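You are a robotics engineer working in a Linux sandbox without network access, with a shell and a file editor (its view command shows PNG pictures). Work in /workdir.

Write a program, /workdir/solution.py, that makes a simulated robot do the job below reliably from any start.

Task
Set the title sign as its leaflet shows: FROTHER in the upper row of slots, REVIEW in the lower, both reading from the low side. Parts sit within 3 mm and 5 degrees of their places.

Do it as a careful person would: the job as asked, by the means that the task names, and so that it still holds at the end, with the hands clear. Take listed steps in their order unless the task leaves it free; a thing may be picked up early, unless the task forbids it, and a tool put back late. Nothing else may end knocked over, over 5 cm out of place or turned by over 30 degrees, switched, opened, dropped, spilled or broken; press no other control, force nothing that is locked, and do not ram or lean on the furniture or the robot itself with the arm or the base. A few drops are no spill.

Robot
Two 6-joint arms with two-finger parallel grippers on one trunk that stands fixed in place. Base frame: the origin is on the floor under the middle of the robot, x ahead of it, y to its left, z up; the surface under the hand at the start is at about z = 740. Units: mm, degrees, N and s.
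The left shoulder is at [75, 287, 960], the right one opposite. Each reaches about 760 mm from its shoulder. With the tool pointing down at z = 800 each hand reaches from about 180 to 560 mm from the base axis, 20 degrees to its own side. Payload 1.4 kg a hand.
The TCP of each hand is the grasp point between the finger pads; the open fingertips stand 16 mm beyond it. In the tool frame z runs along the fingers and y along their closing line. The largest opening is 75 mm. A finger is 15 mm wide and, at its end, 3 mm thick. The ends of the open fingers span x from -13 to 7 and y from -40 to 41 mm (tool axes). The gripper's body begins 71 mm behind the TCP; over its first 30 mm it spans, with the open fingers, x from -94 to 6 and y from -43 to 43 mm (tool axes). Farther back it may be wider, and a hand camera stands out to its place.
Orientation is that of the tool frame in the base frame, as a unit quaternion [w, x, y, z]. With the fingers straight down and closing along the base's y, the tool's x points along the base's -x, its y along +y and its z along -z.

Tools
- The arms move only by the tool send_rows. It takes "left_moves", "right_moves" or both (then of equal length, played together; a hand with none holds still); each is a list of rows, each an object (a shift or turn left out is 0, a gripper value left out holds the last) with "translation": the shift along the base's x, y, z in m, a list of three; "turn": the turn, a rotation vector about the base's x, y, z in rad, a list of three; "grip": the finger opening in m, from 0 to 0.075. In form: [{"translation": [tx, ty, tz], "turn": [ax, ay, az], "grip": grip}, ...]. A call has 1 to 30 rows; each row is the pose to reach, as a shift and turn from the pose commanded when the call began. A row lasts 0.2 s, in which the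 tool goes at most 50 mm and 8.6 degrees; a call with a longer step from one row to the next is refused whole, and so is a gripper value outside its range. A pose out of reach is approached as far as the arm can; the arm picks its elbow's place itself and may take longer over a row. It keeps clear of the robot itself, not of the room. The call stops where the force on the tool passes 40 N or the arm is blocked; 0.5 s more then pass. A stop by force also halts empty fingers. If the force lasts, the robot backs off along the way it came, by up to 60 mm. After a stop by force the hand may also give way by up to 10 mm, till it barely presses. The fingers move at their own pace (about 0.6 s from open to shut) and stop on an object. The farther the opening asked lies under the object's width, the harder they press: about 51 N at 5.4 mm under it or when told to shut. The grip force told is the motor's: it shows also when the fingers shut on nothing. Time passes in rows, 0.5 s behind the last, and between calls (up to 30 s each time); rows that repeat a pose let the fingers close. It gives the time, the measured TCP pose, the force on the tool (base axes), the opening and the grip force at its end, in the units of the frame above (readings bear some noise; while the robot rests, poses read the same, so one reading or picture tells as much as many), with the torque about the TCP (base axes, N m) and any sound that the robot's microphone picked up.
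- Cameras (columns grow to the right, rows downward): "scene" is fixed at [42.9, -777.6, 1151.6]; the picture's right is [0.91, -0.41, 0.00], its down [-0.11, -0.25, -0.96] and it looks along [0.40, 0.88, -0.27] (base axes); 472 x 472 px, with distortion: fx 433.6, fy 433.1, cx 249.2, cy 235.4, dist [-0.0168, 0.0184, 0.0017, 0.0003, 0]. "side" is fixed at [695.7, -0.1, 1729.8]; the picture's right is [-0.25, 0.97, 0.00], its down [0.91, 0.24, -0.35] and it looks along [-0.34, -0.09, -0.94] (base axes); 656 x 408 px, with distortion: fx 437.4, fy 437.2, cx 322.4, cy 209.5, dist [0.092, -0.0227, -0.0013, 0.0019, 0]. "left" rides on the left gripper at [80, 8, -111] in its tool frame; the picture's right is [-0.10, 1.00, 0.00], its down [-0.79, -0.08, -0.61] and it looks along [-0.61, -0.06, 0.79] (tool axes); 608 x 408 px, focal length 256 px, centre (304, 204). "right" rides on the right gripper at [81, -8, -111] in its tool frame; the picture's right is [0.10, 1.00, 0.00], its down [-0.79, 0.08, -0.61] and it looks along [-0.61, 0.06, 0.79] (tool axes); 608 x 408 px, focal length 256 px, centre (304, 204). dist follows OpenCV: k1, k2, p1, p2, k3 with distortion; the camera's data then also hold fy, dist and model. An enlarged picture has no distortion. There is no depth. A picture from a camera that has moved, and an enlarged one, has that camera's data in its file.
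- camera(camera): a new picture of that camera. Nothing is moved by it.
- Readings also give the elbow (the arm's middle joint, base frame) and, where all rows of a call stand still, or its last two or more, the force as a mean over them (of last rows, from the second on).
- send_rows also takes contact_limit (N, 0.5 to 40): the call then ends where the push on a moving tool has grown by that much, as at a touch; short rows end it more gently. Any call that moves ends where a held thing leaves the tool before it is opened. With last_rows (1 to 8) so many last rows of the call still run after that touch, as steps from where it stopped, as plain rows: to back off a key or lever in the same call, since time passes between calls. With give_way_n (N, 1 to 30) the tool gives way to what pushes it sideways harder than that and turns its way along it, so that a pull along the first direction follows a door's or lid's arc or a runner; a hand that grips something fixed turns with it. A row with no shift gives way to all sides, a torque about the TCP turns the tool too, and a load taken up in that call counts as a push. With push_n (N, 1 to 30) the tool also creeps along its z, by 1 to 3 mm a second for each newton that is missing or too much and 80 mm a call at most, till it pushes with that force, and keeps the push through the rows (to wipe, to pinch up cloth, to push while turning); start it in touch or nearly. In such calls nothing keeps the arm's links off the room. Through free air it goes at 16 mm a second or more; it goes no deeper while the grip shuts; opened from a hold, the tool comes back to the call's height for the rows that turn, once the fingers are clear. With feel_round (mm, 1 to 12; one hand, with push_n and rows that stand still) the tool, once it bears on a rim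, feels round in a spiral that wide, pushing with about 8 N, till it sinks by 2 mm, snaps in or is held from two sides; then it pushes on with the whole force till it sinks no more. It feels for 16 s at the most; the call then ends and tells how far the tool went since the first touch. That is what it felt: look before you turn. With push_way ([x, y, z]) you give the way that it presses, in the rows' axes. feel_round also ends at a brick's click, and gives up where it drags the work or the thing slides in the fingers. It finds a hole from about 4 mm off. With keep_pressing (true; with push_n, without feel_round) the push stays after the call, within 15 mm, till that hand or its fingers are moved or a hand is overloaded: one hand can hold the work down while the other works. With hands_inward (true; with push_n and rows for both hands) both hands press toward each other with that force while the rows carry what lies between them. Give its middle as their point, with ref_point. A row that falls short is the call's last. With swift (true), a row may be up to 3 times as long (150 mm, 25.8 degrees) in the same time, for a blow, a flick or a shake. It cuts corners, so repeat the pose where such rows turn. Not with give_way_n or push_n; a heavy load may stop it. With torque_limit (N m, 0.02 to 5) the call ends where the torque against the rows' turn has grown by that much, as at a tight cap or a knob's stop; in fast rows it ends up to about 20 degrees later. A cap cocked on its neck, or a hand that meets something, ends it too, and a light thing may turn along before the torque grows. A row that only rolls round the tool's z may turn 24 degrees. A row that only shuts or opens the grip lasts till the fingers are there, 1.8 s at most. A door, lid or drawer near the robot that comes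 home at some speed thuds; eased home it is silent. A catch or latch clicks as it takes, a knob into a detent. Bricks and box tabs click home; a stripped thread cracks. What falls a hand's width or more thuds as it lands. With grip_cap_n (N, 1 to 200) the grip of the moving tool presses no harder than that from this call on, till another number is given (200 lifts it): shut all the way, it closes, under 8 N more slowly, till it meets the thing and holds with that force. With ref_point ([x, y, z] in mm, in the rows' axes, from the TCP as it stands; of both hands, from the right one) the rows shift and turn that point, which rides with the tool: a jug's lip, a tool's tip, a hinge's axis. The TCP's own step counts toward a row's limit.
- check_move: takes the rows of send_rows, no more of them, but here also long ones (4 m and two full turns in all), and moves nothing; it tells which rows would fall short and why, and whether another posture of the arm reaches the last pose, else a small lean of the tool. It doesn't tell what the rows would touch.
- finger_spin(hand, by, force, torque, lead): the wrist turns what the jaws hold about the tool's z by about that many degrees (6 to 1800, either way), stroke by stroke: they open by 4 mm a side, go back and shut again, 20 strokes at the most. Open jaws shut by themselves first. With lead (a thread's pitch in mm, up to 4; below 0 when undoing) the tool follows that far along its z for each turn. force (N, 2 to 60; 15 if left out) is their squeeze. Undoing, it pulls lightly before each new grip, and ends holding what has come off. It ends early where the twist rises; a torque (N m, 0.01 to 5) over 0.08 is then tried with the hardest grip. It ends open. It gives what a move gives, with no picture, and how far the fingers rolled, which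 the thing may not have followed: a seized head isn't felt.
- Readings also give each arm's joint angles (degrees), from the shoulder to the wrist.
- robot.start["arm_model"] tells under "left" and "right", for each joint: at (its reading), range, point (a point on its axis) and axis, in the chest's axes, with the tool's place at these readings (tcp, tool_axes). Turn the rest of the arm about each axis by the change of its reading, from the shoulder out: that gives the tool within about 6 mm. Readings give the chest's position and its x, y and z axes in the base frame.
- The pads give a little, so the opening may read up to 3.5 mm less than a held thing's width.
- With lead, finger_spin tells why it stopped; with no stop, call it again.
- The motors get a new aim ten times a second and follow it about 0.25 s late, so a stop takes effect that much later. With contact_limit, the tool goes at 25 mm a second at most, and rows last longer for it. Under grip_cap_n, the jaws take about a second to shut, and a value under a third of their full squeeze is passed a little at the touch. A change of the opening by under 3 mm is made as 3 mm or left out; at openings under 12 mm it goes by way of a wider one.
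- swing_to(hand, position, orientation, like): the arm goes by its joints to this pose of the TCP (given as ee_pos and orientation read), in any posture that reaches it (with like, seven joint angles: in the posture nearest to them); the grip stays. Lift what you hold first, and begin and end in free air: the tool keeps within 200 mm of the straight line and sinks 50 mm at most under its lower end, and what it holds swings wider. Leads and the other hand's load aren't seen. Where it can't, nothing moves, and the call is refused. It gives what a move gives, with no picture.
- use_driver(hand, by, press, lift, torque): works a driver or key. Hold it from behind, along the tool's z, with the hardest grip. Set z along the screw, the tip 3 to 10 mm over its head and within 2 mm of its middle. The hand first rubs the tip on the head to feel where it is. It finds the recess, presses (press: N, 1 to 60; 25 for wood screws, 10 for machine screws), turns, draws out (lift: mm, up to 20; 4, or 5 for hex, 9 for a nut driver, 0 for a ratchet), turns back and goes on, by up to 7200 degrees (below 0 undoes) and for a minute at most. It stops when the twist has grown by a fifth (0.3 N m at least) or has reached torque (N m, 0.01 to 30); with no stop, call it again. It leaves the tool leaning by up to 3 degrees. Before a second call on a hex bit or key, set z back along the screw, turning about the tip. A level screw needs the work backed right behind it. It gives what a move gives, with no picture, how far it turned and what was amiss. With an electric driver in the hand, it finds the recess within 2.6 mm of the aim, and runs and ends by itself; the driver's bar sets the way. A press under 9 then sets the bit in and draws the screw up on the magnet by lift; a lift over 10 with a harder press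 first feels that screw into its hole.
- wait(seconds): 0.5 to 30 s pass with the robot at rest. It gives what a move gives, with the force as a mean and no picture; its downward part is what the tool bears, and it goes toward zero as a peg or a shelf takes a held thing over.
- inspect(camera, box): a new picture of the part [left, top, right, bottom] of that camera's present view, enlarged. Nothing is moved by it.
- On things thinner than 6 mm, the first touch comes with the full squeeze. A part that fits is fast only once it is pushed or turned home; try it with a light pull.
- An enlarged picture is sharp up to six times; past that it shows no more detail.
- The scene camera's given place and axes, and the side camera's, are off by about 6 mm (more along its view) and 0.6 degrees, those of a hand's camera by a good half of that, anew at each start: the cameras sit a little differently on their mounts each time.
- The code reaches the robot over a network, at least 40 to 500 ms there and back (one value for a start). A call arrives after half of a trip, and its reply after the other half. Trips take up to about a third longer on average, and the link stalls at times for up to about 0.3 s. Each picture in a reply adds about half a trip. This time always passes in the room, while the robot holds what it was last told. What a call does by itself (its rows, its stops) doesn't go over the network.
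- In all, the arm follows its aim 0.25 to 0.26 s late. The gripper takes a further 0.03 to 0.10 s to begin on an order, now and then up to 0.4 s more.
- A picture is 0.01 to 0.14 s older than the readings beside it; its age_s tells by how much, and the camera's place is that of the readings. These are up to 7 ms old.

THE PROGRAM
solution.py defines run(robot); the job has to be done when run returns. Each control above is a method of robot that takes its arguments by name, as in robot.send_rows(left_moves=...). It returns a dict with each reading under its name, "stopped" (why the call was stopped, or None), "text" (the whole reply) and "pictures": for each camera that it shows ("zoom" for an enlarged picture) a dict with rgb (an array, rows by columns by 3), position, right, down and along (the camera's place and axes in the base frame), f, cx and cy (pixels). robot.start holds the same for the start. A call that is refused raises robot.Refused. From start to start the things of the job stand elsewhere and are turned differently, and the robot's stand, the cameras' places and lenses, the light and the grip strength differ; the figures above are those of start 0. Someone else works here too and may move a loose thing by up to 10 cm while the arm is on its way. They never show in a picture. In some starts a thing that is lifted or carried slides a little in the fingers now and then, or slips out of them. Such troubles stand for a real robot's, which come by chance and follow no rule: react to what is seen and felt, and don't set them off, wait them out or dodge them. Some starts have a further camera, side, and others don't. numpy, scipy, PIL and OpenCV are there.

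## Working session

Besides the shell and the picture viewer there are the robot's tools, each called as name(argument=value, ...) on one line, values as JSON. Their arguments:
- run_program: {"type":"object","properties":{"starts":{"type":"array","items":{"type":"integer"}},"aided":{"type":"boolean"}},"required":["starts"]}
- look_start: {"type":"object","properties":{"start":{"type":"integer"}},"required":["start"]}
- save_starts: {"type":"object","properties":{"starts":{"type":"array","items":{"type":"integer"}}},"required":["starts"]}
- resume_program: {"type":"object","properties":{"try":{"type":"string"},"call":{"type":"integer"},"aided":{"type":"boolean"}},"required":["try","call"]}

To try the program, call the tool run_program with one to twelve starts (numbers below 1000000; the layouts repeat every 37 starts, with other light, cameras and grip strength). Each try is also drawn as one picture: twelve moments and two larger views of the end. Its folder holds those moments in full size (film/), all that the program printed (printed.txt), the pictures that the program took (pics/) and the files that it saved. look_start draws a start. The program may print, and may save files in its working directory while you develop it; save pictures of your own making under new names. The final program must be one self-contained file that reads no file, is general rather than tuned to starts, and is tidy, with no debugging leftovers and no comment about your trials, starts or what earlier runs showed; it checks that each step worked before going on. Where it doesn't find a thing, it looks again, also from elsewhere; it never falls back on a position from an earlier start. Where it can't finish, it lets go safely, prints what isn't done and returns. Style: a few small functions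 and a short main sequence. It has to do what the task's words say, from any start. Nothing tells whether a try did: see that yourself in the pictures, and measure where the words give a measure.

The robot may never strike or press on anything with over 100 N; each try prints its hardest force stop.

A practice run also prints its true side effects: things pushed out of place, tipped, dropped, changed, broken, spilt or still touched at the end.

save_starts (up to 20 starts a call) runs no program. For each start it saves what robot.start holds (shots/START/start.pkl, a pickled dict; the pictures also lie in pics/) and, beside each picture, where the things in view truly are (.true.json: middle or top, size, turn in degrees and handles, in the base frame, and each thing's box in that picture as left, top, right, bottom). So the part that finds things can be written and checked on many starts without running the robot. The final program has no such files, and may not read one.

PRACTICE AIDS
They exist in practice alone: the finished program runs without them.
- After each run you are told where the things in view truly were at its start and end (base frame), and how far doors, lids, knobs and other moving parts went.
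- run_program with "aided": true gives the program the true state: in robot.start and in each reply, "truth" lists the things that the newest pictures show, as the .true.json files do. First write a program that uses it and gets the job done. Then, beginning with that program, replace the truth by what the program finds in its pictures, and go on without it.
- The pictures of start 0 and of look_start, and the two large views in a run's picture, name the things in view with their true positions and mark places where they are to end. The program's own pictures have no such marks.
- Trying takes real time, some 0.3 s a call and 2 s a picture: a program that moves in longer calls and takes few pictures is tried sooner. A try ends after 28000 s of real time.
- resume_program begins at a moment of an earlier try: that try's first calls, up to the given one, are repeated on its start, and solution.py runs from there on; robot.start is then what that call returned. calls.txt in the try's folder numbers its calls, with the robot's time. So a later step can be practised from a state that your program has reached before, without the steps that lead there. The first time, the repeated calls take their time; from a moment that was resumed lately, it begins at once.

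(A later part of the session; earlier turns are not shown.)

```bash
cd /workdir; ls; wc -l src/*.py; cat mk.sh; cat src/a_arm.py src/b_shapes.py
```

```text
__pycache__
bak
cache
cal.pkl
cal12.pkl
core.py
dev.py
fing.pkl
kin.py
letters.pkl
lib0.py
lib7.py
mk.sh
mounts.pkl
o0
o1
pics
plot.py
rec.py
reg.pkl
replay.py
runs
sh.py
shots
solution.py
src
start0
t1.py
t10.py
t11.py
t12.py
t13.py
t14.py
t15.py
t16.py
t17.py
t18.py
t18b.py
t19.py
t2.py
t20.py
t21.py
t22.py
t23.py
t24.py
t25.py
t26.py
t27.py
t28.py
t29.py
t3.py
t30.py
t31.py
t32.py
t33.py
t34.py
t35.py
t36.py
t37.py
t38.py
t39.py
t4.py
t40.py
t5.py
t6.py
t7.py
t8.py
t9.py
v
vis0.py
  113 src/a_arm.py
  140 src/b_shapes.py
  148 src/c_sight.py
  156 src/d_arm.py
   13 src/dev_chk.py
   37 src/dev_common.py
   21 src/dev_dither.py
   36 src/dev_ins.py
   18 src/dev_lag.py
   15 src/dev_stair.py
   59 src/dev_survey.py
   41 src/dev_survey2.py
   17 src/dev_try1.py
   89 src/e_survey.py
   59 src/f_room.py
  122 src/g_letters.py
  126 src/h_survey.py
  115 src/i_plan.py
  277 src/j_work.py
   80 src/k_main.py
 1682 total
#!/bin/sh
# usage: mk.sh [dev parts]
cd /workdir/src && cat [a-z]_*.py "$@" > ../solution.py
"""Sets the title sign: FROTHER in the upper row of slots, REVIEW in the lower.

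Poses are 4 x 4 matrices in mm. A letter's frame has x along its reading direction, y toward its
back and z up from its sole; the sign base's frame is laid out the same way.
"""
import itertools

import cv2
import numpy as np
from numpy.linalg import inv, norm
from scipy import ndimage
from scipy.optimize import least_squares, linear_sum_assignment
from scipy.sparse import csr_array
from scipy.sparse.csgraph import dijkstra
from scipy.spatial import ConvexHull, KDTree
from scipy.spatial.transform import Rotation

TABLE = 740.0
CORNER, CELLS = np.array([60.0, -600.0]), (1200, 780)  # the map of the table: its origin, its size in mm (y, x)


class Trouble(Exception):
    """A step could not be done or did not work."""


# ---------------------------------------------------------------- poses

def shift(x=0.0, y=0.0, z=0.0):
    pose = np.eye(4)
    pose[:3, 3] = x, y, z
    return pose


def twist(six):
    """The pose of a shift (mm) and a rotation vector (rad)."""
    pose = shift(*six[:3])
    pose[:3, :3] = cv2.Rodrigues(np.array(six[3:], float))[0]
    return pose


def untwist(pose):
    return np.r_[pose[:3, 3], Rotation.from_matrix(pose[:3, :3]).as_rotvec()]


def turn(x=0.0, y=0.0, z=0.0):
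    return twist(np.radians([0, 0, 0, x, y, z]))


def standing(x, y, yaw):
    return shift(x, y, TABLE) @ turn(z=yaw)


def stands(pose):
    return pose[2, 2] > 0.98


def heading(pose):
    return np.degrees(np.arctan2(pose[1, 0], pose[0, 0]))


def apply(pose, points):
    return points @ np.swapaxes(pose[..., :3, :3], -1, -2) + pose[..., None, :3, 3]


def blend(a, b, parts):
    """The poses on the straight way from a (left out) to b."""
    step = untwist(inv(a) @ b)
    return [a @ twist(step * (i + 1) / parts) for i in range(parts)]


def pointing(position, azimuth, tilt):
    """A tool pose that points `tilt` degrees off straight down, toward `azimuth`."""
    return shift(*position) @ turn(z=azimuth) @ turn(y=180 - tilt)


# ---------------------------------------------------------------- kinematics
# Joints, in degrees: pan, shoulder, elbow bend, wrist pitch, wrist yaw, roll.

UPPER_ARM, FOREARM, WRIST, CRANK, SHOULDER_OUT = 264.0, 252.2, 74.0, 13.76, 20.0
WRIST_TO_TCP = np.array([44.0, 0.0, 166.3])
LOWEST = np.array([-120, -45, 0, -88, -88, -118])
HIGHEST = np.array([120, 118, 150, 88, 88, 118])


def forward(shoulder, q):
    upper, fore, hand = np.radians(np.cumsum([q[1], q[2], q[3] + CRANK]))
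    out, up = np.array([UPPER_ARM, FOREARM, WRIST]) @ [[np.sin(a), np.cos(a)] for a in (upper, fore, hand)]
    wrist = shift(*shoulder) @ turn(z=q[0]) @ shift(SHOULDER_OUT + out, 0, up)
    return wrist @ turn(y=np.degrees(hand)) @ turn(x=q[4]) @ turn(z=q[5]) @ shift(*WRIST_TO_TCP)


def inverse(shoulder, poses):
    """Joints for one pose or a stack of them; the elbow bend is negative out of reach."""
    axes = poses[..., :3, :3]
    x, y, z = np.moveaxis(poses[..., :3, 3] - axes @ WRIST_TO_TCP - shoulder, -1, 0)
    pan = np.arctan2(y, x)
    cos, sin = np.cos(pan)[..., None], np.sin(pan)[..., None]
    out, across = cos * axes[..., 0, :] + sin * axes[..., 1, :], cos * axes[..., 1, :] - sin * axes[..., 0, :]
    hand = np.arctan2(out[..., 2], axes[..., 2, 2]) % (2 * np.pi)
    r, h = np.hypot(x, y) - SHOULDER_OUT - WRIST * np.sin(hand), z - WRIST * np.cos(hand)
    cos_bend = (r * r + h * h - UPPER_ARM ** 2 - FOREARM ** 2) / (2 * UPPER_ARM * FOREARM)
    bend = np.arccos(np.clip(cos_bend, -1, 1))
    upper = np.arctan2(r, h) - np.arctan2(FOREARM * np.sin(bend), UPPER_ARM + FOREARM * np.cos(bend))
    q = [pan, upper, bend - np.sqrt(2 * np.maximum(cos_bend - 1, 0)), hand - upper - bend - np.radians(CRANK),
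         -np.arcsin(np.clip(across[..., 2], -1, 1)), np.arctan2(across[..., 0], across[..., 1])]
    return np.degrees(np.stack(q, -1))


def slack(q):
    """Degrees left before a joint's end, a straight elbow or a folded wrist."""
    keep_off = np.array([0, 0, 16, 0, 12, 0])
    return np.minimum(q - LOWEST - keep_off, HIGHEST - keep_off - q).min(-1)



# ---------------------------------------------------------------- shapes

def box(x0, x1, y0, y1, z0, z1):
    return np.array(list(itertools.product((x0, x1), (y0, y1), (z0, z1))), float)


class Shape:
    """A union of convex pieces, with points `spacing` apart along its sharp edges."""

    def __init__(self, pieces, spacing):
        self.pieces, self.corners = pieces, np.vstack(pieces)
        self.middle = (self.corners.min(0) + self.corners.max(0)) / 2
        self.radius = norm(self.corners - self.middle, axis=1).max()
        hulls = [ConvexHull(piece) for piece in pieces]
        faces = [np.unique(hull.equations.round(5) + 0.0, axis=0) for hull in hulls]
        self.planes = np.array([np.resize(f, (max(map(len, faces)), 4)) for f in faces], np.float32)
        samples = []
        for hull in hulls:
            for (i, k), j in np.ndenumerate(hull.neighbors):
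                one, other = hull.equations[[i, j], :3]
                if j > i and one @ other < 0.95:
                    a, b = hull.points[np.delete(hull.simplices[i], k)]
                    count = max(1, round(norm(b - a) / spacing))
                    samples += [(a + (b - a) * (n + 0.5) / count, (b - a) / norm(b - a), one, other)
                                for n in range(count)]
        points, ways, one, other = np.array(samples).transpose(1, 0, 2)
        cos = (one * other).sum(1, keepdims=True)
        outer = np.all([self.gap(points + 0.05 * a - 0.2 * (b - cos * a) / np.sqrt(1 - cos * cos)) > 0
                        for a, b in ((one, other), (other, one))], axis=0)
        self.points, self.ways, self.faces = points[outer], ways[outer], np.array([one[outer], other[outer]])
        self.creases = (cos[outer, 0] < 0.8) & (self.faces[..., 2].min(0) < 0.5)

    def facing(self, eye):
        """Points and directions of the contours and creases that are turned toward the eye."""
        one, other = ((eye - self.points) * self.faces).sum(2) > 0
        chosen = (one != other) | one & self.creases
        return self.points[chosen], self.ways[chosen]

    def heights(self, points):
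        heights = self.planes[..., :3].reshape(-1, 3) @ points.astype(np.float32).T
        return heights.reshape(*self.planes.shape[:2], -1) + self.planes[..., 3:]

    def gap(self, points):
        """How far each point lies outside (a lower bound; negative inside)."""
        return self.heights(points).max(1).min(0)

    def hides(self, points, eye):
        ways = (eye - points) / norm(eye - points, axis=1, keepdims=True)
        hidden = norm(np.cross(self.middle - points, ways), axis=1) < self.radius
        if hidden.any():
            near, far = self.heights((points + 0.4 * ways)[hidden]), self.heights(eye[None])
            part = near / (near - far + 1e-9)
            enter = np.where(near > 0, np.where(far > 0, 2, part), 0).max(1)
            hidden[hidden] = (enter < np.where((near <= 0) & (far > 0), part, 1).min(1)).any(0)
        return hidden


def letter_shapes():
    def stroke(*corners):
        return np.array([[x, y, FOOT_HEIGHT + z] for x, z in corners for y in (-6, 6)], float)

    def bar(x0, x1, z0, z1):
        return stroke((x0, z0), (x1, z0), (x1, z1), (x0, z1))

    def slant(top, bottom, width, height=46):
        return stroke((top, height), (top + width, height), (bottom + width, 0), (bottom, 0))

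    def bow(x, z, radius, first):
        angles = np.radians(np.arange(first, first + 181, 30))
        return [stroke(*[(x + r * np.cos(a), z + r * np.sin(a)) for a in pair for r in (radius, radius - 8)])
                for pair in zip(angles, angles[1:])]

    def mirrored(*strokes):
        return [s * [side, 1, 1] for s in strokes for side in (1, -1)]

    stem, sole = bar(-16, -8, 0, 46), bar(-8, 16, 0, 8)
    f = [stem, bar(-8, 16, 38, 46), bar(-8, 11, 19, 27)]
    p = [stem, bar(-8, 2.5, 38, 46), bar(-8, 2.5, 19, 27), *bow(2.5, 32.5, 13.5, -90)]
    glyphs = dict(F=f, E=f + [sole], P=p, R=p + [slant(-3, 7, 9, 21)], L=[stem, sole],
                  T=[bar(-16, 16, 38, 46), bar(-4, 4, 0, 38)], H=mirrored(stem) + [bar(-8, 8, 19, 27)],
                  I=[bar(-10, 10, 0, 8), bar(-4, 4, 8, 38), bar(-10, 10, 38, 46)],
                  O=bow(0, 30, 16, 0) + bow(0, 16, 16, 180) + mirrored(bar(8, 16, 16, 30)),
                  V=mirrored(slant(-16, -4.4, 8.8)), W=mirrored(slant(-17.5, -11, 6.6), slant(-3.3, -11, 6.6, 34)),
                  blank=[bar(-16, 16, 0, 46)], foot=[])
    return {name: Shape([FOOT] + strokes, 2.5) for name, strokes in glyphs.items()}


def base_shape():
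    def wall(x0, x1, y0, y1, top, bevels):
        crown = np.array([x0, x1, y0, y1]) + 0.9 * np.array(bevels)
        return np.vstack([box(x0, x1, y0, y1, top - SLOT_DEPTH, top - 0.9), box(*crown, top, top)])

    pieces = []
    for (word, y, top), (y0, y1) in zip(ROWS, ((5, 45), (-45, 5))):
        xs = [-156, *[slot_x(word, i) + half for i in range(len(word)) for half in (-18.2, 18.2)], 156]
        pieces += [box(-156, 156, y0, y1, 1.7, top - SLOT_DEPTH), wall(-156, 156, y0, y - 9.7, top, (0, 0, 0, -1)),
                   wall(-156, 156, y + 9.7, y1, top, (0, 0, 1, 0))]
        pieces += [wall(a, b, y0, y1, top, (a > -156, -1 * (b < 156), 0, 0)) for a, b in zip(xs[::2], xs[1::2])]
    return Shape(pieces, 5)


def slot_x(word, index):
    return 43 * (index - (len(word) - 1) / 2)


def slot(base, place):
    """The pose of a letter that sits in that place of the base."""
    word, y, top = ROWS[place[0]]
    return base.pose @ shift(slot_x(word, place[1]), y, top - SLOT_DEPTH)


def wanted(place):
    return ROWS[place[0]][0][place[1]]


def finger_shape(side):
    sections = [(-5.7, 5.6, 0.15, 2.7, 16), (-18, 6.2, 0.15, 5.4, 1), (-27.6, 6.6, 0.6, 7.2, -10),
                (-36.8, 7.4, 1.1, 10.6, -20), (-45, 8, 1.4, 18.4, -35), (-66, 11, 2, 29, -71)]
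    rings = [box(x0, x1, side * y0, side * y1, z, z) for x0, x1, y0, y1, z in sections]
    return Shape([np.vstack(pair) for pair in zip(rings, rings[1:])], 2)


ROWS = [("FROTHER", 25, 82), ("REVIEW", -27, 22)]  # word, y of its slots, height of its step
PLACES = [(row, index) for row, (word, _, _) in enumerate(ROWS) for index in range(len(word))]
SLOT_DEPTH, FOOT_HEIGHT, LETTER_HEIGHT = 12, 16, 62
FOOT = box(-17.5, 17.5, -9, 9, 0.3, FOOT_HEIGHT)
SHAPES = dict(letter_shapes(), base=base_shape(), left=finger_shape(1), right=finger_shape(-1),
              palm=Shape([box(-94, 12, -48, 48, -160, -71)], 10))


class Thing:
    def __init__(self, name, pose):
        self.name, self.shape, self.pose = name, SHAPES[name], pose


def gripper(tool, opening):
    return [Thing("left", tool @ shift(y=opening / 2)), Thing("right", tool @ shift(y=-opening / 2)),
            Thing("palm", tool)]
```

```bash
cd /workdir; cat src/c_sight.py src/d_arm.py
```

```text
# ---------------------------------------------------------------- fitting shapes to pictures

class View:
    """A picture, where it was taken from, and the gripper's parts that stand in it."""

    def __init__(self, picture, pose, hand=()):
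        self.rgb, self.pose, self.focal = picture["rgb"], pose, picture["f"]
        self.centre = np.array([picture["cx"], picture["cy"]]) - 0.5
        self.hand = [(part.name, inv(pose) @ part.pose) for part in hand]
        smooth = cv2.GaussianBlur(self.rgb.astype(np.float32), (0, 0), 0.8)
        light = 8 * (cv2.blur(smooth.mean(2), (21, 21))[..., None] + 20)
        self.slopes = [np.int16(5000 * cv2.Sobel(smooth, -1, *order) / light) for order in ((1, 0), (0, 1))]
        self.grain = np.median(norm(self.slopes[0][::4, ::4] / 5000, axis=2))

    def pixels(self, points):
        local = apply(inv(self.pose), points)
        return local[..., :2] / np.maximum(local[..., 2:], 1) * self.focal + self.centre

    def flatten(self, image, height, cell=1):
        """The image laid on the map of the table at that height (0 where it doesn't reach)."""
        lens = np.array([[self.focal, 0, self.centre[0]], [0, self.focal, self.centre[1]], [0, 0, 1]])
        plane = np.array([[cell, 0, CORNER[0]], [0, cell, CORNER[1]], [0, 0, TABLE + height], [0, 0, 1]])
        x, y, depth = (np.arange(CELLS[1] // cell, dtype=np.float32) * a + np.arange(CELLS[0] // cell, dtype=np.float32)[:, None] * b + c
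                       for a, b, c in (lens @ inv(self.pose)[:3] @ plane).astype(np.float32))
        depth = np.maximum(depth, 1e-3)
        return cv2.remap(image, x / depth, y / depth, cv2.INTER_LINEAR)

    def shows(self, points, others):
        pixels = self.pixels(points)
        shown = ((pixels > 2) & (pixels < np.array(self.rgb.shape[1::-1]) - 3)).all(1)
        for thing in [*others, *[Thing(name, self.pose @ pose) for name, pose in self.hand]]:
            if shown.any():
                into = inv(thing.pose)
                shown[shown] = ~thing.shape.hides(apply(into, points[shown]), (into @ self.pose)[:3, 3])
        return shown


def camera_pose(picture):
    u, _, v = np.linalg.svd(np.column_stack([picture["right"], picture["down"], picture["along"]]))
    pose = shift(*picture["position"])
    pose[:3, :3] = u @ v
    return pose


def sample(image, pixels):
    grid = pixels.astype(np.float32).reshape(len(pixels), -1, 2)
    values = cv2.remap(image, grid, None, cv2.INTER_LINEAR, borderMode=cv2.BORDER_REPLICATE)
    return values.reshape(*pixels.shape[:-1], *image.shape[2:])


def outline(view, thing, others=()):
    """Points on the thing's visible edges, their pixels, and the edges' normals in the picture."""
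    points, ways = thing.shape.facing((inv(thing.pose) @ view.pose)[:3, 3])
    points, ahead = apply(thing.pose, points), apply(thing.pose, points + ways)
    shown = view.shows(points, [thing] + [t for t in others if t is not thing])
    pixels = view.pixels(points[shown])
    ways = view.pixels(ahead[shown]) - pixels
    return points[shown], pixels, ways[:, ::-1] * [1, -1] / norm(ways, axis=1, keepdims=True)


def edges_across(view, pixels, normals, reach):
    """Offsets (px) and strengths (0 to 1) of the picture's edges along each normal."""
    steps, ways = np.arange(-reach - 1, reach + 2), normals[:, ::-1] * [1, -1]
    grid = (pixels[:, None] + steps[:, None] * normals[:, None])[:, :, None] + [[-1.5], [0], [1.5]] * ways[:, None, None]
    slope_x, slope_y = (sample(slope, grid).mean(2, np.float32) / 5000 for slope in view.slopes)
    across, along = (norm(slope_x * d[:, None, :1] + slope_y * d[:, None, 1:], axis=2) for d in (normals, ways))
    before, here, after = across[:, :-2], across[:, 1:-1], across[:, 2:]
    contrast = np.maximum(here - 1.5 * along[:, 1:-1] - view.grain, 0) * ((here > before) & (here >= after))
    nudge = np.clip((before - after) / (2 * (before - 2 * here + after) - 1e-9), -0.5, 0.5)
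    return steps[1:-1] + nudge, contrast / (contrast + 0.02)


def edge_terms(view, thing, others, pivot, reach):
    """For each outline point: nearby edges, and its motion (px) per twist of the thing about the pivot."""
    points, pixels, normals = outline(view, thing, others)
    if not len(points):
        return np.zeros((0, 2 * reach + 1)), np.zeros((0, 2 * reach + 1)), np.zeros((0, 6))
    local = apply(inv(view.pose), points)
    pull = np.c_[normals, -(normals * local[:, :2]).sum(1) / local[:, 2]] * view.focal / local[:, 2:]
    pull = pull @ (inv(pivot) @ view.pose)[:3, :3].T
    return *edges_across(view, pixels, normals, reach), np.c_[pull, np.cross(apply(inv(pivot), points), pull)]


class Fit:
    """Moves things rigidly together till their outlines lie on the pictures' edges; they stay unchanged.

    `spread` tells how far (mm, degrees) they may be off in the first one's frame. `move` is the
    motion found, `pose` the first one's new pose, and `support` the mean strength of the edges met.
    """

    def __init__(self, views, things, spread, reaches=(8, 5, 3), others=()):
        prior = np.diag(np.r_[spread[:3], np.radians(spread[3:])] ** -2.0)
        self.move, self.pose = np.eye(4), things[0].pose
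        others = [thing for thing in others if thing not in things]
        for reach in reaches:
            moved = [Thing(thing.name, self.move @ thing.pose) for thing in things]
            terms = [edge_terms(view, thing, moved + others, self.pose, reach) for view in views for thing in moved]
            offsets, strengths, motion = map(np.concatenate, zip(*terms))
            so_far, step = untwist(inv(things[0].pose) @ self.pose), np.zeros(6)
            for width in np.geomspace(reach / 2, max(reach / 5, 0.7), 6):
                weights = strengths * np.exp(-0.5 * ((offsets - (motion @ step)[:, None]) / width) ** 2)
                weights /= (weights.sum(1, keepdims=True) + 0.15) * (2 * width) ** 2
                self.certainty = motion.T * weights.sum(1) @ motion
                step = np.linalg.solve(self.certainty + prior, motion.T @ (weights * offsets).sum(1) - prior @ so_far)
            self.pose = self.pose @ twist(step)
            self.move = self.pose @ inv(things[0].pose)
        met = (strengths * np.exp(-0.5 * (offsets - (motion @ step)[:, None]) ** 2)).max(1)
        self.count, self.support = len(met), met.sum() / (len(met) + 10)


def edge_maps(rgb, shrink):
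    """Reduced maps, one for each of eight directions, that stand out where the picture has such edges."""
    small = cv2.resize(np.log(rgb + np.float32(20)), None, fx=1 / shrink, fy=1 / shrink, interpolation=cv2.INTER_AREA)
    slope_x, slope_y = cv2.Sobel(small, -1, 1, 0) / 8, cv2.Sobel(small, -1, 0, 1) / 8
    maps = []
    for angle in np.arange(8, dtype=np.float32) * np.float32(np.pi / 8):
        across, along = (norm(slope_x * np.cos(a) + slope_y * np.sin(a), axis=2) for a in (angle, angle + np.pi / 2))
        contrast = np.maximum(across - 1.5 * along, 0)
        strength = contrast / (contrast + 0.03)
        maps.append(cv2.GaussianBlur(strength, (0, 0), 0.8) - cv2.GaussianBlur(strength, (0, 0), 5))
    return np.array(maps)


def direction_bins(normals):
    return np.round(np.arctan2(normals[:, 1], normals[:, 0]) * 8 / np.pi).astype(int) % 8


def rough_moves(views, things, degrees):
    """Motions of the things that may make up for a camera aimed that far off, the likeliest first."""
    camera, shrink = views[0].pose, max(2, round(views[0].focal / 170))
    span = int(views[0].focal * np.radians(degrees) / shrink)
    maps = [np.pad(edge_maps(view.rgb, shrink), ((0, 0), (span, span + 1), (span, span + 1))) for view in views]
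    ray = (inv(camera) @ things[0].pose)[:3, 3]
    ray, found = ray / norm(ray), []
    for roll, depth in itertools.product(np.radians(degrees) * np.linspace(-0.5, 0.5, 5), (-12, 0, 12)):
        change = twist(np.r_[depth * ray, roll * ray])
        moved = [Thing(thing.name, camera @ change @ inv(camera) @ thing.pose) for thing in things]
        votes = np.zeros((2 * span + 1, 2 * span + 1), np.float32)
        for (view, edges), thing in itertools.product(zip(views, maps), moved):
            _, pixels, normals = outline(view, thing)
            for (x, y), direction in zip(((pixels + 0.5) / shrink).astype(int), direction_bins(normals)):
                votes += edges[direction, y:y + 2 * span + 1, x:x + 2 * span + 1]
        y, x = np.unravel_index(votes.argmax(), votes.shape)
        aim = ray + np.array([x - span, y - span, 0]) * shrink * ray[2] / views[0].focal
        found.append((votes.max(), camera @ twist(np.r_[0, 0, 0, np.cross(ray, aim / norm(aim))]) @ change @ inv(camera)))
    return [move for _, move in sorted(found, key=lambda pair: -pair[0])]


# ---------------------------------------------------------------- the arms

# A sway that dies out leaves each joint in the middle of its friction and play; NOD sways only up and down.
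SWAY, NOD = np.array([0.6, 0.9, 0.3, 0.4, 0.4, 0.4]), np.array([0, 0.9, 0.3, 0.4, 0, 0])
DYING = (-1.5, 1.25, -1, 0.75, -0.5, 0.25, 0)
PICTURE = np.array([608, 408])
TRAVEL = 975  # height of the TCP at which a hanging letter clears the full sign


class Arm:
    """An arm with its camera. Poses are true ones as far as `calibrate` has found the arm's errors."""

    def __init__(self, robot, name):
        self.robot, self.name, self.side = robot, name, 1 if name == "left" else -1
        self.shoulder = np.array([60.0, 300.0 * self.side, 0.0]) + robot.start["chest position"]
        self.errors = np.zeros(12)  # joint offsets, shift of the shoulder, turn of the camera about the TCP
        self.drift = np.eye(4)  # what a close look has shown to be left of them at this posture
        self.knows_fingers, self.tint = False, None
        self.held, self.hold = None, None  # the letter in the hand, and the tool's pose in its frame
        self.target, self.shunned = None, []  # where the tool was last sent, and where that went wrong
        self.read(robot.start)
        self.aim = self.joints
        self.full = robot.start["pictures"][name]
        self.mount = inv(forward(self.shoulder, self.joints)) @ camera_pose(self.full)
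        self.rest = inverse(self.shoulder, pointing([380, 360 * self.side, 1090], 10 * self.side, 40))

    def read(self, reply):
        angles = np.delete(reply[self.name + "_joint angles"], 2) - [0, 0, CRANK, 0, 90, 0]
        self.joints = angles * [-self.side, 1, 1, 1, -self.side, -self.side]
        self.opening = reply[self.name + "_gripper_width"]

    def pose_at(self, joints, errors=None):
        errors = self.errors if errors is None else errors
        return self.drift @ forward(self.shoulder + errors[6:9], joints + errors[:6])

    def camera_at(self, joints, errors=None):
        errors = self.errors if errors is None else errors
        return self.pose_at(joints, errors) @ turn(*errors[9:]) @ self.mount

    @property
    def pose(self):
        return self.pose_at(self.joints)

    def solve(self, poses):
        return inverse(self.shoulder + self.errors[6:9], inv(self.drift) @ poses) - self.errors[:6]

    def slack(self, poses):
        return slack(self.solve(poses))

    def spaced(self, path, start, step):
        """The path with joint positions added, so that the tool moves `step` mm and 7 degrees at most between them."""
        aims = []
        for a, b in zip([start, *path], path):
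            fine = [forward(self.shoulder, a + (b - a) * part) for part in np.linspace(0, 1, 9)]
            moves = np.array([untwist(inv(p) @ q) for p, q in zip(fine, fine[1:])])
            count = int(8 * max(norm(moves[:, :3], axis=1).max() / step, norm(moves[:, 3:], axis=1).max() / 0.13)) + 1
            aims += [a + (b - a) * (i + 1) / count for i in range(count)]
        return aims

    def rows(self, aims, grip):
        start = forward(self.shoulder, self.aim)
        return [dict(translation=list((pose - start)[:3, 3] / 1000), turn=list(untwist(pose @ inv(start))[3:]),
                     **({} if grip is None else dict(grip=grip / 1000)))
                for pose in (forward(self.shoulder, aim) for aim in aims)]

    def regain(self):
        """After a stop the commanded pose is unknown, so lift the hand and command a known one."""
        self.lift()
        pose = forward(self.shoulder, self.aim)
        x, y, z, w = Rotation.from_matrix(pose[:3, :3]).as_quat()
        self.read(self.robot.swing_to(hand=self.name, position=list(pose[:3, 3]), orientation=[w, x, y, z]))

    def drive(self, path, grip=None):
        play({self: self.spaced(path + path[-1:], self.aim, 42)}, grip)

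    def line(self, start, goal, step):
        """Joint positions along a straight way, `step` mm apart."""
        path = self.solve(np.array(blend(start, goal, int(distance(start, goal) / step) + 1)))
        if slack(path).min() < -9:
            raise Trouble(f"the {self.name} arm can't reach")
        return list(path)

    def glide(self, goal, step=12, sway=None, by=None):
        """Moves straight to the goal, after settling at the pose `by` if there is one."""
        start, path = self.pose_at(self.aim), []
        if by is not None:
            start, path = by, settled(self.line(start, by, 15), SWAY)
        self.drive(settled(path + self.line(start, goal, step), sway))

    def grip(self, opening):
        self.drive([self.aim], min(opening, 75))

    def above(self, pose, height):
        """The pose raised by `height`, and leant outward as far as it takes to stay in reach."""
        out = pose[:3, 3] - self.shoulder
        axis = np.array([out[1], -out[0], 0]) / norm(out[:2])
        poses = np.array([shift(*pose[:3, 3] + [0, 0, height]) @ turn(*lean * axis) @ shift(*-pose[:3, 3]) @ pose
                          for lean in range(0, 41, 2)])
        return poses[np.minimum(self.slack(poses), 1).argmax()]

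    def column(self, pose, height):
        """Joint positions on the way down from the travel height to `height` over the pose."""
        return [self.solve(self.above(pose, h)) for h in [*np.arange(TRAVEL - pose[2, 3], height + 15, -40), height]]

    def way_up(self):
        path = self.column(self.pose, 20)[::-1] if self.pose[2, 3] < TRAVEL - 25 else [self.aim]
        self.drift = np.eye(4)
        return path

    def travel(self, pose, height, grip=None):
        self.target = pose
        self.drive(settled(self.way_up() + self.column(pose, height), SWAY), grip)

    def lift(self):
        self.drive(self.way_up())

    def park(self):
        self.target = None
        if abs(self.joints - self.rest).max() > 5:
            self.drive(self.way_up() + [self.rest])

    def look(self, points=None, area=None):
        """An enlarged view of the points, or of an area of the full picture."""
        camera = self.camera_at(self.joints)
        if area is None:
            local = apply(inv(camera), points)
            pixels = local[:, :2] / np.maximum(local[:, 2:], 20) * self.full["f"] + PICTURE / 2
            size = PICTURE * np.clip((np.ptp(pixels, axis=0) / PICTURE).max() + 0.06, 0.25, 1)
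            corner = np.clip((pixels.min(0) + pixels.max(0) - size) / 2, 0, PICTURE - size)
            area = [*corner, *corner + size]
        picture = self.robot.inspect(camera=self.name, box=[int(n) for n in area])["pictures"]["zoom"]
        return View(picture, camera, gripper(camera @ inv(self.mount), self.opening))


def play(paths, grip=None):
    """Moves one arm, or both in step, through joint positions."""
    arms = list(paths)
    for first in range(0, len(paths[arms[0]]), 30):
        parts = {arm: path[first:first + 30] for arm, path in paths.items()}
        reply = arms[0].robot.send_rows(**{arm.name + "_moves": arm.rows(parts[arm], grip) for arm in arms})
        fault = reply["stopped"] or "out of reach" in reply["text"] and "out of reach"
        for arm in arms:
            arm.read(reply)
            arm.aim = arm.joints if fault else parts[arm][-1]
        if fault:
            raise Trouble(f"a move ended early: {fault}")


def settled(path, sway):
    return path if sway is None else path + [path[-1] + part * sway for part in DYING]


def distance(a, b):
    return norm((a - b)[:3, 3])
```

```bash
cd /workdir; cat src/e_survey.py src/f_room.py src/g_letters.py src/h_survey.py
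```

```text
# ---------------------------------------------------------------- finding the base, calibrating the arms

def base_guesses(views, cell=3, span=60):
    """Poses at which the base's level edges match the pictures of one camera, the likeliest first."""
    levels, maps = np.array([0, ROWS[1][2], ROWS[0][2]]), []
    for level in levels:
        cover = sum(view.flatten(np.ones(view.rgb.shape[:2], np.float32), level) for view in views)
        flat = sum(view.flatten(view.rgb.astype(np.float32), level) for view in views) / (cover[..., None] + 1e-3)
        inside = cv2.erode(cv2.resize(np.minimum(cover, 1), None, fx=1 / cell, fy=1 / cell), np.ones((5, 5)))
        maps.append(np.pad(edge_maps(flat, cell) * inside, ((0, 0), (span, span), (span, span))))
    shape, (rows, columns), found = SHAPES["base"], np.array(CELLS) // cell, []
    for yaw in np.arange(0, 360, 2):
        eye = (inv(standing(550, 0, yaw)) @ views[0].pose)[:3, 3]
        points, ways = (a[::2] for a in shape.facing(eye))
        off = abs(points[:, 2:] - levels)
        keep = (off.min(1) < 0.5) & ~shape.hides(points, eye)
        spots = np.round(apply(turn(z=yaw), points[keep])[:, :2] / cell).astype(int) + span
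        votes = np.zeros((rows, columns), np.float32)
        for level, direction, (x, y) in zip(off[keep].argmin(1), direction_bins(apply(turn(z=yaw + 90), ways[keep])), spots):
            votes += maps[level][direction, y:y + rows, x:x + columns]
        y, x = np.unravel_index(votes.argmax(), votes.shape)
        found.append((votes.max(), standing(*CORNER + cell * np.array([x, y]) + 1, yaw)))
    return [pose for _, pose in sorted(found, key=lambda pair: -pair[0])]


def best(fits):
    return max(fits, key=lambda fit: fit.support * fit.count ** 0.5)


def upright(pose):
    return standing(*pose[:2, 3], heading(pose))


def find_base(views):
    fit = best(Fit(views, [Thing("base", pose)], [8, 8, 6, 0.5, 0.5, 3], (12, 7, 4, 3))
               for pose in base_guesses(views)[:16])
    if fit.support < 0.3:
        raise Trouble("the sign base is not to be seen")
    return fit


class Stop:
    """The views that an arm took from one posture."""

    def __init__(self, arm, views):
        self.arm, self.joints, self.views = arm, arm.joints, views

    def put(self, camera):
        for view in self.views:
            view.pose = camera


def calibrate(arm, stops, things, rough=False):
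    """Fits the arm's errors so that its camera sees the things where they stand."""
    anchor, sightings = things[0].pose, []
    for stop in stops:
        stop.put(arm.camera_at(stop.joints))
        if rough:
            fit = best(Fit(stop.views, [Thing("base", move @ anchor)], [20, 20, 20, 4, 4, 4])
                       for move in rough_moves(stop.views, things, 10)[:4])
        else:
            fit = Fit(stop.views, things, [5, 5, 5, 1, 1, 1], (10, 6, 4, 3))
        if fit.support > 0.45 and fit.count > 200:
            doubt = inv(fit.certainty + 1e-6 * np.eye(6)) + np.diag([1.5, 1.5, 1.5, 0.004, 0.004, 0.004]) ** 2
            sightings.append((stop.joints, inv(stop.views[0].pose) @ fit.pose, np.linalg.cholesky(inv(doubt)).T))
    if len(sightings) < 3:
        raise Trouble(f"the {arm.name} camera doesn't find the sign base")
    usual = np.array([1, 1.2, 1, 3, 3, 3, 20, 15, 4, 0.3, 0.3, 0.3])

    def misfit(scaled):
        return np.concatenate([weigh @ untwist(inv(anchor) @ arm.camera_at(joints, scaled * usual) @ seen)
                               for joints, seen, weigh in sightings] + [scaled])

    start = least_squares(misfit, arm.errors / usual, loss="soft_l1").x
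    arm.errors = least_squares(misfit, start, loss="cauchy", f_scale=2).x * usual
    for stop in stops:
        stop.put(arm.camera_at(stop.joints))


def find_fingers(arm, view):
    """Corrects the camera's place on the hand by where it sees the open fingers."""
    tool, view.hand = view.pose @ inv(arm.mount), []
    hands = [gripper(tool @ shift(x, y, z), arm.opening) for x in (-4, 4) for y in (-4, 0, 4) for z in (-6, 2)]
    fit = best(Fit([view], hand[:2], [3, 3, 4, 0.3, 0.3, 0.3], (20, 12, 7, 4, 3), hand) for hand in hands)
    if fit.support > 0.38:
        arm.mount = inv(fit.pose @ shift(y=-arm.opening / 2)) @ view.pose
    return fit.support > 0.38


# ---------------------------------------------------------------- room for the hand

def skin(corners, spacing):
    """Points all over the faces of a block given by eight corners in the order of box()."""
    cube = corners.reshape(2, 2, 2, 3)
    counts = [int(np.ceil(norm(np.diff(cube, axis=a), axis=-1).max() / spacing)) + 1 for a in range(3)]
    parts = np.stack(np.meshgrid(*[np.linspace(0, 1, n) for n in counts], indexing="ij"), -1).reshape(-1, 3)
    parts = parts[((parts == 0) | (parts == 1)).any(1)]
    return np.einsum("ni,nj,nk,ijkc->nc", *np.stack([1 - parts.T, parts.T], -1), cube)


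FINGER_SKIN = np.vstack([skin(np.stack([piece[:8:2], piece[8::2]], 1), 5) for piece in SHAPES["left"].pieces])
BODY_SKIN = np.vstack([skin(block, 11) for block in (
    box(-98, 16, -52, 52, -104, -68), box(-80, -8, -36, 36, -230, -104), box(-12, 80, -12, 12, -138, -116),
    apply(shift(88, 0, -121) @ turn(y=-37), box(-16, 16, -25, 25, -16, 16)))])


STAND_FRONT, STAND_HEIGHT = 175, 145  # the robot keeps its hands out of this block


def hand_skin(opening):
    finger = FINGER_SKIN + [0, min(opening, 75) / 2, 0]
    return np.vstack([finger, finger * [1, -1, 1], BODY_SKIN])


def height_map(things):
    heights = np.zeros(CELLS, np.uint8)
    blocks = [(thing.pose, block) for thing in things for block in outer_blocks(thing)]
    for corners in sorted((apply(*block) for block in blocks), key=lambda corners: corners[:, 2].max()):
        shadow = cv2.convexHull(np.round(corners[:, :2] - CORNER).astype(np.int32))
        cv2.fillConvexPoly(heights, shadow, int(corners[:, 2].max() - TABLE))
    return heights


def outer_blocks(thing):
    if thing.name == "base":
        return [box(-156, 156, -45, 5, 0, 22), box(-156, 156, 5, 45, 0, 82)]
    in_slot = thing.pose[2, 3] > TABLE + 8 and stands(thing.pose)
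    half = 11 if in_slot else thing.shape.corners[:, 0].max()  # the slots leave room for a finger
    return [FOOT, box(-half, half, -6, 6, 0, LETTER_HEIGHT)]


class Room:
    """Tells how much room points have when they come straight down to their places."""
    MARGINS = (0, 1, 2, 4, 7, 10)

    def __init__(self, heights):
        heights = np.where(heights > 0, heights, np.int16(-5))  # the fingertips may brush the table
        self.maps = [cv2.dilate(heights, cv2.getStructuringElement(cv2.MORPH_ELLIPSE, (2 * m + 1,) * 2))
                     for m in self.MARGINS]

    def around(self, poses, points):
        """The widest margin (mm) that the points keep at each pose; -1 where they collide."""
        placed = apply(poses, points)
        x, y = np.moveaxis(np.clip(np.round(placed[..., :2] - CORNER), 0, np.array(CELLS[::-1]) - 1).astype(int), -1, 0)
        free = [(placed[..., 2] - TABLE - m > heights[y, x]).all(-1) for m, heights in zip(self.MARGINS, self.maps)]
        return np.array([-1, *self.MARGINS])[np.sum(free, 0)]


# ---------------------------------------------------------------- finding the letters

def tints(view):
    logs = np.log(cv2.GaussianBlur(view.rgb.astype(np.float32), (0, 0), 1.2) + 10)
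    return logs[..., ::2] - logs[..., 1:2]


def table_tint(views):
    """The commonest tint that one camera sees on the table before the robot."""
    spots = np.array(list(itertools.product(range(280, 600, 8), range(-220, 160, 8), [TABLE])))
    seen = np.vstack([sample(tints(view), view.pixels(spots))[view.shows(spots, [])] for view in views])
    crowd = (norm(seen[::7, None] - seen[::23], axis=2) < 0.03).sum(1)
    return np.median(seen[norm(seen - seen[::7][crowd.argmax()], axis=1) < 0.06], axis=0)


def colours(view):
    """How much each pixel looks like brass, and like bare table."""
    red, blue = np.moveaxis(tints(view) - view.table, -1, 0)
    brass = np.exp(-((red + 0.4 * blue - 0.19) / 0.07) ** 4 - ((blue + 0.17) / 0.17) ** 4)
    return np.dstack([np.maximum(brass, 0.7 * (view.rgb[..., 0] > 250)), np.exp(-((red ** 2 + blue ** 2) / 0.007) ** 2)])


def unshaded(view, base, height, cell):
    """Where the view shows the map at that height, past the base."""
    shown = view.flatten(np.ones(view.rgb.shape[:2], np.float32), height, cell)
    eye = view.pose[:3, 3] - [0, 0, TABLE + height]
    for block in outer_blocks(base):
        if block[:, 2].max() > height:
            corners = apply(base.pose, block) - [0, 0, TABLE + height]
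            shadow = eye + (corners - eye) * eye[2] / (eye[2] - np.maximum(corners[:, 2:], 0))
            cv2.fillConvexPoly(shown, cv2.convexHull(((shadow[:, :2] - CORNER) / cell).astype(np.int32)), 0)
    return shown


def carve(views, base, heights, cell=2):
    """For each height the share of the views in which a place of the map looks like brass, and like table."""
    votes = np.zeros((len(heights), CELLS[0] // cell, CELLS[1] // cell, 3), np.float32)
    for view in views:
        image = cv2.dilate(np.dstack([colours(view), np.ones(view.rgb.shape[:2])]).astype(np.float32), np.ones((3, 3)))
        for layer, height in zip(votes, heights):
            layer += view.flatten(image, height, cell) * unshaded(view, base, height, cell)[..., None]
    return votes[..., :2] / (votes[..., 2:] + 0.4), votes[..., 2]


ON_TABLE, IN_SLOT = [5, 5, 0.3, 0.1, 0.1, 12], [1, 1, 3, 1, 1, 1]  # how far a letter may be off its guess
SYMMETRIC, LOPSIDED = "HIOTVW", "EFLPR"


def merit(fit):
    return (fit.support - 0.25) * (fit.count + 10)


def showing(views, pose, things):
    return [view for view in views if view.shows(apply(pose, box(-9, 9, -9, 9, 25, 60)), things[:1]).any()]


def near(things, pose, reach=170):
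    return [thing for thing in things if distance(thing.pose, pose) < reach + thing.shape.radius]


def readings(views, pose, others, spread):
    """For each letter, the better of its fits either way round at about that pose."""
    return {name: max((Fit(views, [Thing(name, pose @ turn(z=yaw))], spread, (6, 3), others)
                       for yaw in (0, 180)[:1 + (name in LOPSIDED)]), key=merit) for name in SYMMETRIC + LOPSIDED}


def brass_spots(views, base):
    shares, seen = carve(views, base, (22, 30, 38, 46, 54))
    brass = cv2.GaussianBlur((shares[..., 0] ** 3).mean(0), (0, 0), 3)
    green = carve(views, base, (0,))[0][0, ..., 1] > 0.4
    peaks = (brass == ndimage.maximum_filter(brass, 25)) & (brass > 0.06) & ndimage.maximum_filter(green, 31)
    return [(CORNER + 2 * np.array([x, y]), brass[y, x]) for y, x in np.argwhere(peaks)]


def feet_on_table(views, base):
    feet = []
    for spot, brass in brass_spots(views, base):
        close = showing(views, standing(*spot, 0), [base])
        if close and base.shape.gap(apply(inv(base.pose), np.array([[*spot, TABLE + 5]])))[0] > 0:
            foot = max((Fit(close, [Thing("foot", standing(*spot, yaw))], ON_TABLE, (14, 8, 5, 3), [base])
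                        for yaw in range(0, 180, 30)), key=merit)
            if foot.support > 0.25 or brass > 0.25:
                feet.append(Thing("foot", upright(foot.pose)))
    return feet


def feet_in_slots(views, base):
    feet = []
    for place in PLACES:
        pose = slot(base, place)
        fit = max((Fit(showing(views, pose, []), [Thing(wanted(place), shift(z=z) @ pose)], IN_SLOT, (6, 3), [base])
                   for z in (0, SLOT_DEPTH)), key=merit)
        LOG('slot', place, fit, merit(fit), deg6(inv(pose) @ fit.pose)) #DBG
        if fit.support > 0.3:
            feet.append(Thing("foot", fit.pose))
    return feet


def name_letters(views, base, feet):
    """Tells which letter stands on each foot; where it is close, the letters that the sign needs are preferred."""
    found = [readings(showing(views, foot.pose, [base]), foot.pose,
                      [base] + [other for other in near(feet, foot.pose) if other is not foot],
                      IN_SLOT if foot.pose[2, 3] > TABLE + 5 else ON_TABLE) for foot in feet]
    found = [fits for fits in found if max(map(merit, fits.values())) > 20]
    names = [max(fits, key=lambda name: merit(fits[name])) for fits in found]
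    gains = np.array([[max(merit(fits[wanted(place)]) - merit(fits[name]) + 20, 0) for place in PLACES]
                      for fits, name in zip(found, names)]).reshape(-1, len(PLACES))
    for i, j in zip(*linear_sum_assignment(gains, maximize=True)):
        names[i] = wanted(PLACES[j]) if gains[i, j] else names[i]
    LOG('named', *['%s:%.0f/%+.0f' % (n, merit(f[n]), merit(f[n]) - max(merit(f[k]) for k in f if k != n)) for n, f in zip(names, found)]) #DBG
    return [Thing(name, fits[name].pose) for fits, name in zip(found, names)]


def align(views, things):
    """Shifts the views of one camera so that they show the things where they stand."""
    fit = Fit(views, things, [3, 3, 3, 0.5, 0.5, 0.5], (8, 5, 3))
    if fit.support > 0.35:
        for view in views:
            view.pose = inv(fit.move) @ view.pose
    return fit


# ---------------------------------------------------------------- surveying the table

class Table:
    """What stands on the table: the base, the letters in their slots, the loose letters, and the rest."""

    def __init__(self, base, letters, bare, clutter):
        self.base, self.bare, self.clutter, self.seated, self.loose = base, bare, clutter, {}, []
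        for letter in letters:
            self.add(letter)

    def add(self, letter):
        for place in PLACES:
            if letter.name == wanted(place) and any(sits_at(letter.pose, goal) for goal in self.goals(place)):
                self.seated[place] = letter
                return
        self.loose.append(letter)

    def things(self, but=None):
        return [thing for thing in [self.base, *self.seated.values(), *self.loose] if thing is not but]

    def heights(self, but=None):
        heights = np.maximum(self.clutter, height_map(self.things(but)))
        heights[:, :STAND_FRONT - int(CORNER[0])] = STAND_HEIGHT
        return heights

    def goals(self, place):
        return [slot(self.base, place) @ turn(z=yaw) for yaw in (0, 180)[:1 + (wanted(place) in SYMMETRIC)]]

    def unfilled(self):
        return [place for place in PLACES if place not in self.seated]

    def movable(self):
        """The loose letters that belong in the sign; the spare ones have to stay where they are."""
        return [letter for letter in self.loose if letter.name in map(wanted, self.unfilled())]

    def cleared(self, filled=()):
        """The table as it would be without the movable letters, and with more places filled."""
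        letters = [thing for thing in self.things(self.base) if thing not in self.movable()]
        return Table(self.base, letters + [Thing(wanted(place), slot(self.base, place)) for place in filled],
                     self.bare, self.clutter)


def sits_at(pose, goal):
    off = untwist(inv(goal) @ pose)
    return norm(off[:2]) < 6 and off[2] < 5 and norm(off[3:]) < np.radians(6)


def map_table(views, things):
    """Where the table is bare or under known things, and heights that stand for all that isn't known."""
    shares, seen = (cv2.resize(layers[0], CELLS[::-1]) for layers in carve(views, things[0], (0,)))
    known = ndimage.maximum_filter(height_map(things) > 0, 25)
    green = cv2.morphologyEx(np.uint8(shares[..., 1] > 0.15), cv2.MORPH_OPEN, np.ones((9, 9)))
    inside = cv2.fillConvexPoly(np.zeros_like(green), cv2.convexHull(cv2.findNonZero(green)), 1)
    unknown = cv2.morphologyEx(np.uint8((green == 0) & ~known & (seen > 0.5)), cv2.MORPH_OPEN, np.ones((13, 13)))
    by_base = ndimage.maximum_filter(height_map(things[:1]) > 0, 91)
    return (inside > 0) & (known | (green > 0)), unknown * np.where(inside, 80, 40 * ~by_base).astype(np.uint8)


def scene_views(robot, size=160):
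    picture = robot.start["pictures"]["scene"]
    pixels = View(picture, camera_pose(picture)).pixels(box(200, 750, -430, 280, TABLE, TABLE + 80))
    limits = picture["rgb"].shape[1::-1]
    xs, ys = (np.linspace(min(low, limit - size), max(high - size, 0), int(np.ceil((high - low) / size))).astype(int)
              for low, high, limit in zip(*np.clip([pixels.min(0), pixels.max(0)], 0, limits), limits))
    pictures = [robot.inspect(camera="scene", box=[int(n) for n in (x, y, x + size, y + size)])["pictures"]["zoom"]
                for y in ys for x in xs]
    return [View(picture, camera_pose(picture)) for picture in pictures]


def viewpoint(arm, target, azimuth, elevation, reach):
    """Joints with which the camera sees the target, as nearly from there as the arm can."""
    changes = itertools.product(range(-40, 41, 10), range(-15, 16, 5), range(-150, 151, 30))
    for turned, raised, farther in sorted(changes, key=lambda change: norm(np.divide(change, [1, 0.6, 5]))):
        pose = (pointing(target, azimuth + turned, 73 - elevation - raised) @ turn(y=-17) @ shift(z=-reach - farther)
                @ turn(y=17) @ shift(-80, 0, 111))
        joints = arm.solve(pose)
        if slack(joints) > 6 and pose[2, 3] > 930 and joints[2] < 125 and abs(joints[0]) < 75:
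            return joints
    return None


def tour(arm, base):
    """Looks at the table from several sides."""
    (x, y), stops = base.pose[:2, 3], []
    for ahead, azimuth, elevation, reach in [(x - 70, 0, 48, 400), (320, 15, 62, 380), (330, 65, 48, 400),
                                             (x - 110, 45, 42, 400), (x - 100, 90, 48, 400), (x + 70, 85, 45, 430),
                                             (x + 40, 30, 50, 380)]:
        joints = viewpoint(arm, [ahead, y, TABLE + 30], -azimuth * arm.side, elevation, reach)
        if joints is not None:
            arm.drive([joints], grip=0 if arm.knows_fingers else 75)
            if not arm.knows_fingers:
                arm.knows_fingers = find_fingers(arm, arm.look(area=[182, 150, 426, 313]))
                arm.grip(0)
            stops.append(Stop(arm, [arm.look(area=[left, 0, left + 304, 204]) for left in (0, 304)]))
    arm.park()
    return stops


def survey(robot, arms):
    for arm in arms:
        arm.park()
    scene = scene_views(robot)
    fit = find_base(scene)
    base = Thing("base", upright(fit.pose))
    for view in scene:
        view.pose = base.pose @ inv(fit.pose) @ view.pose
    tours = [tour(arm, base) for arm in arms]
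    cameras = [scene] + [[view for stop in stops for view in stop.views] for stops in tours]
    for views in cameras:
        tint = table_tint(views)
        for view in views:
            view.table = tint
    for arm, stops in zip(arms, tours):
        calibrate(arm, stops, [base], rough=True)
        calibrate(arm, stops, [base])
    views = sum(cameras, [])
    feet = feet_on_table(views, base)
    for arm, stops in zip(arms, tours):
        calibrate(arm, stops, [base, *feet])
        arm.tint = stops[0].views[0].table
    for group in [scene] + [stop.views for stops in tours for stop in stops]:
        align(group, [base, *feet])
    letters = name_letters(views, base, feet_on_table(views, base) + feet_in_slots(views, base))
    return Table(base, letters, *map_table(views, [base, *letters]))
```

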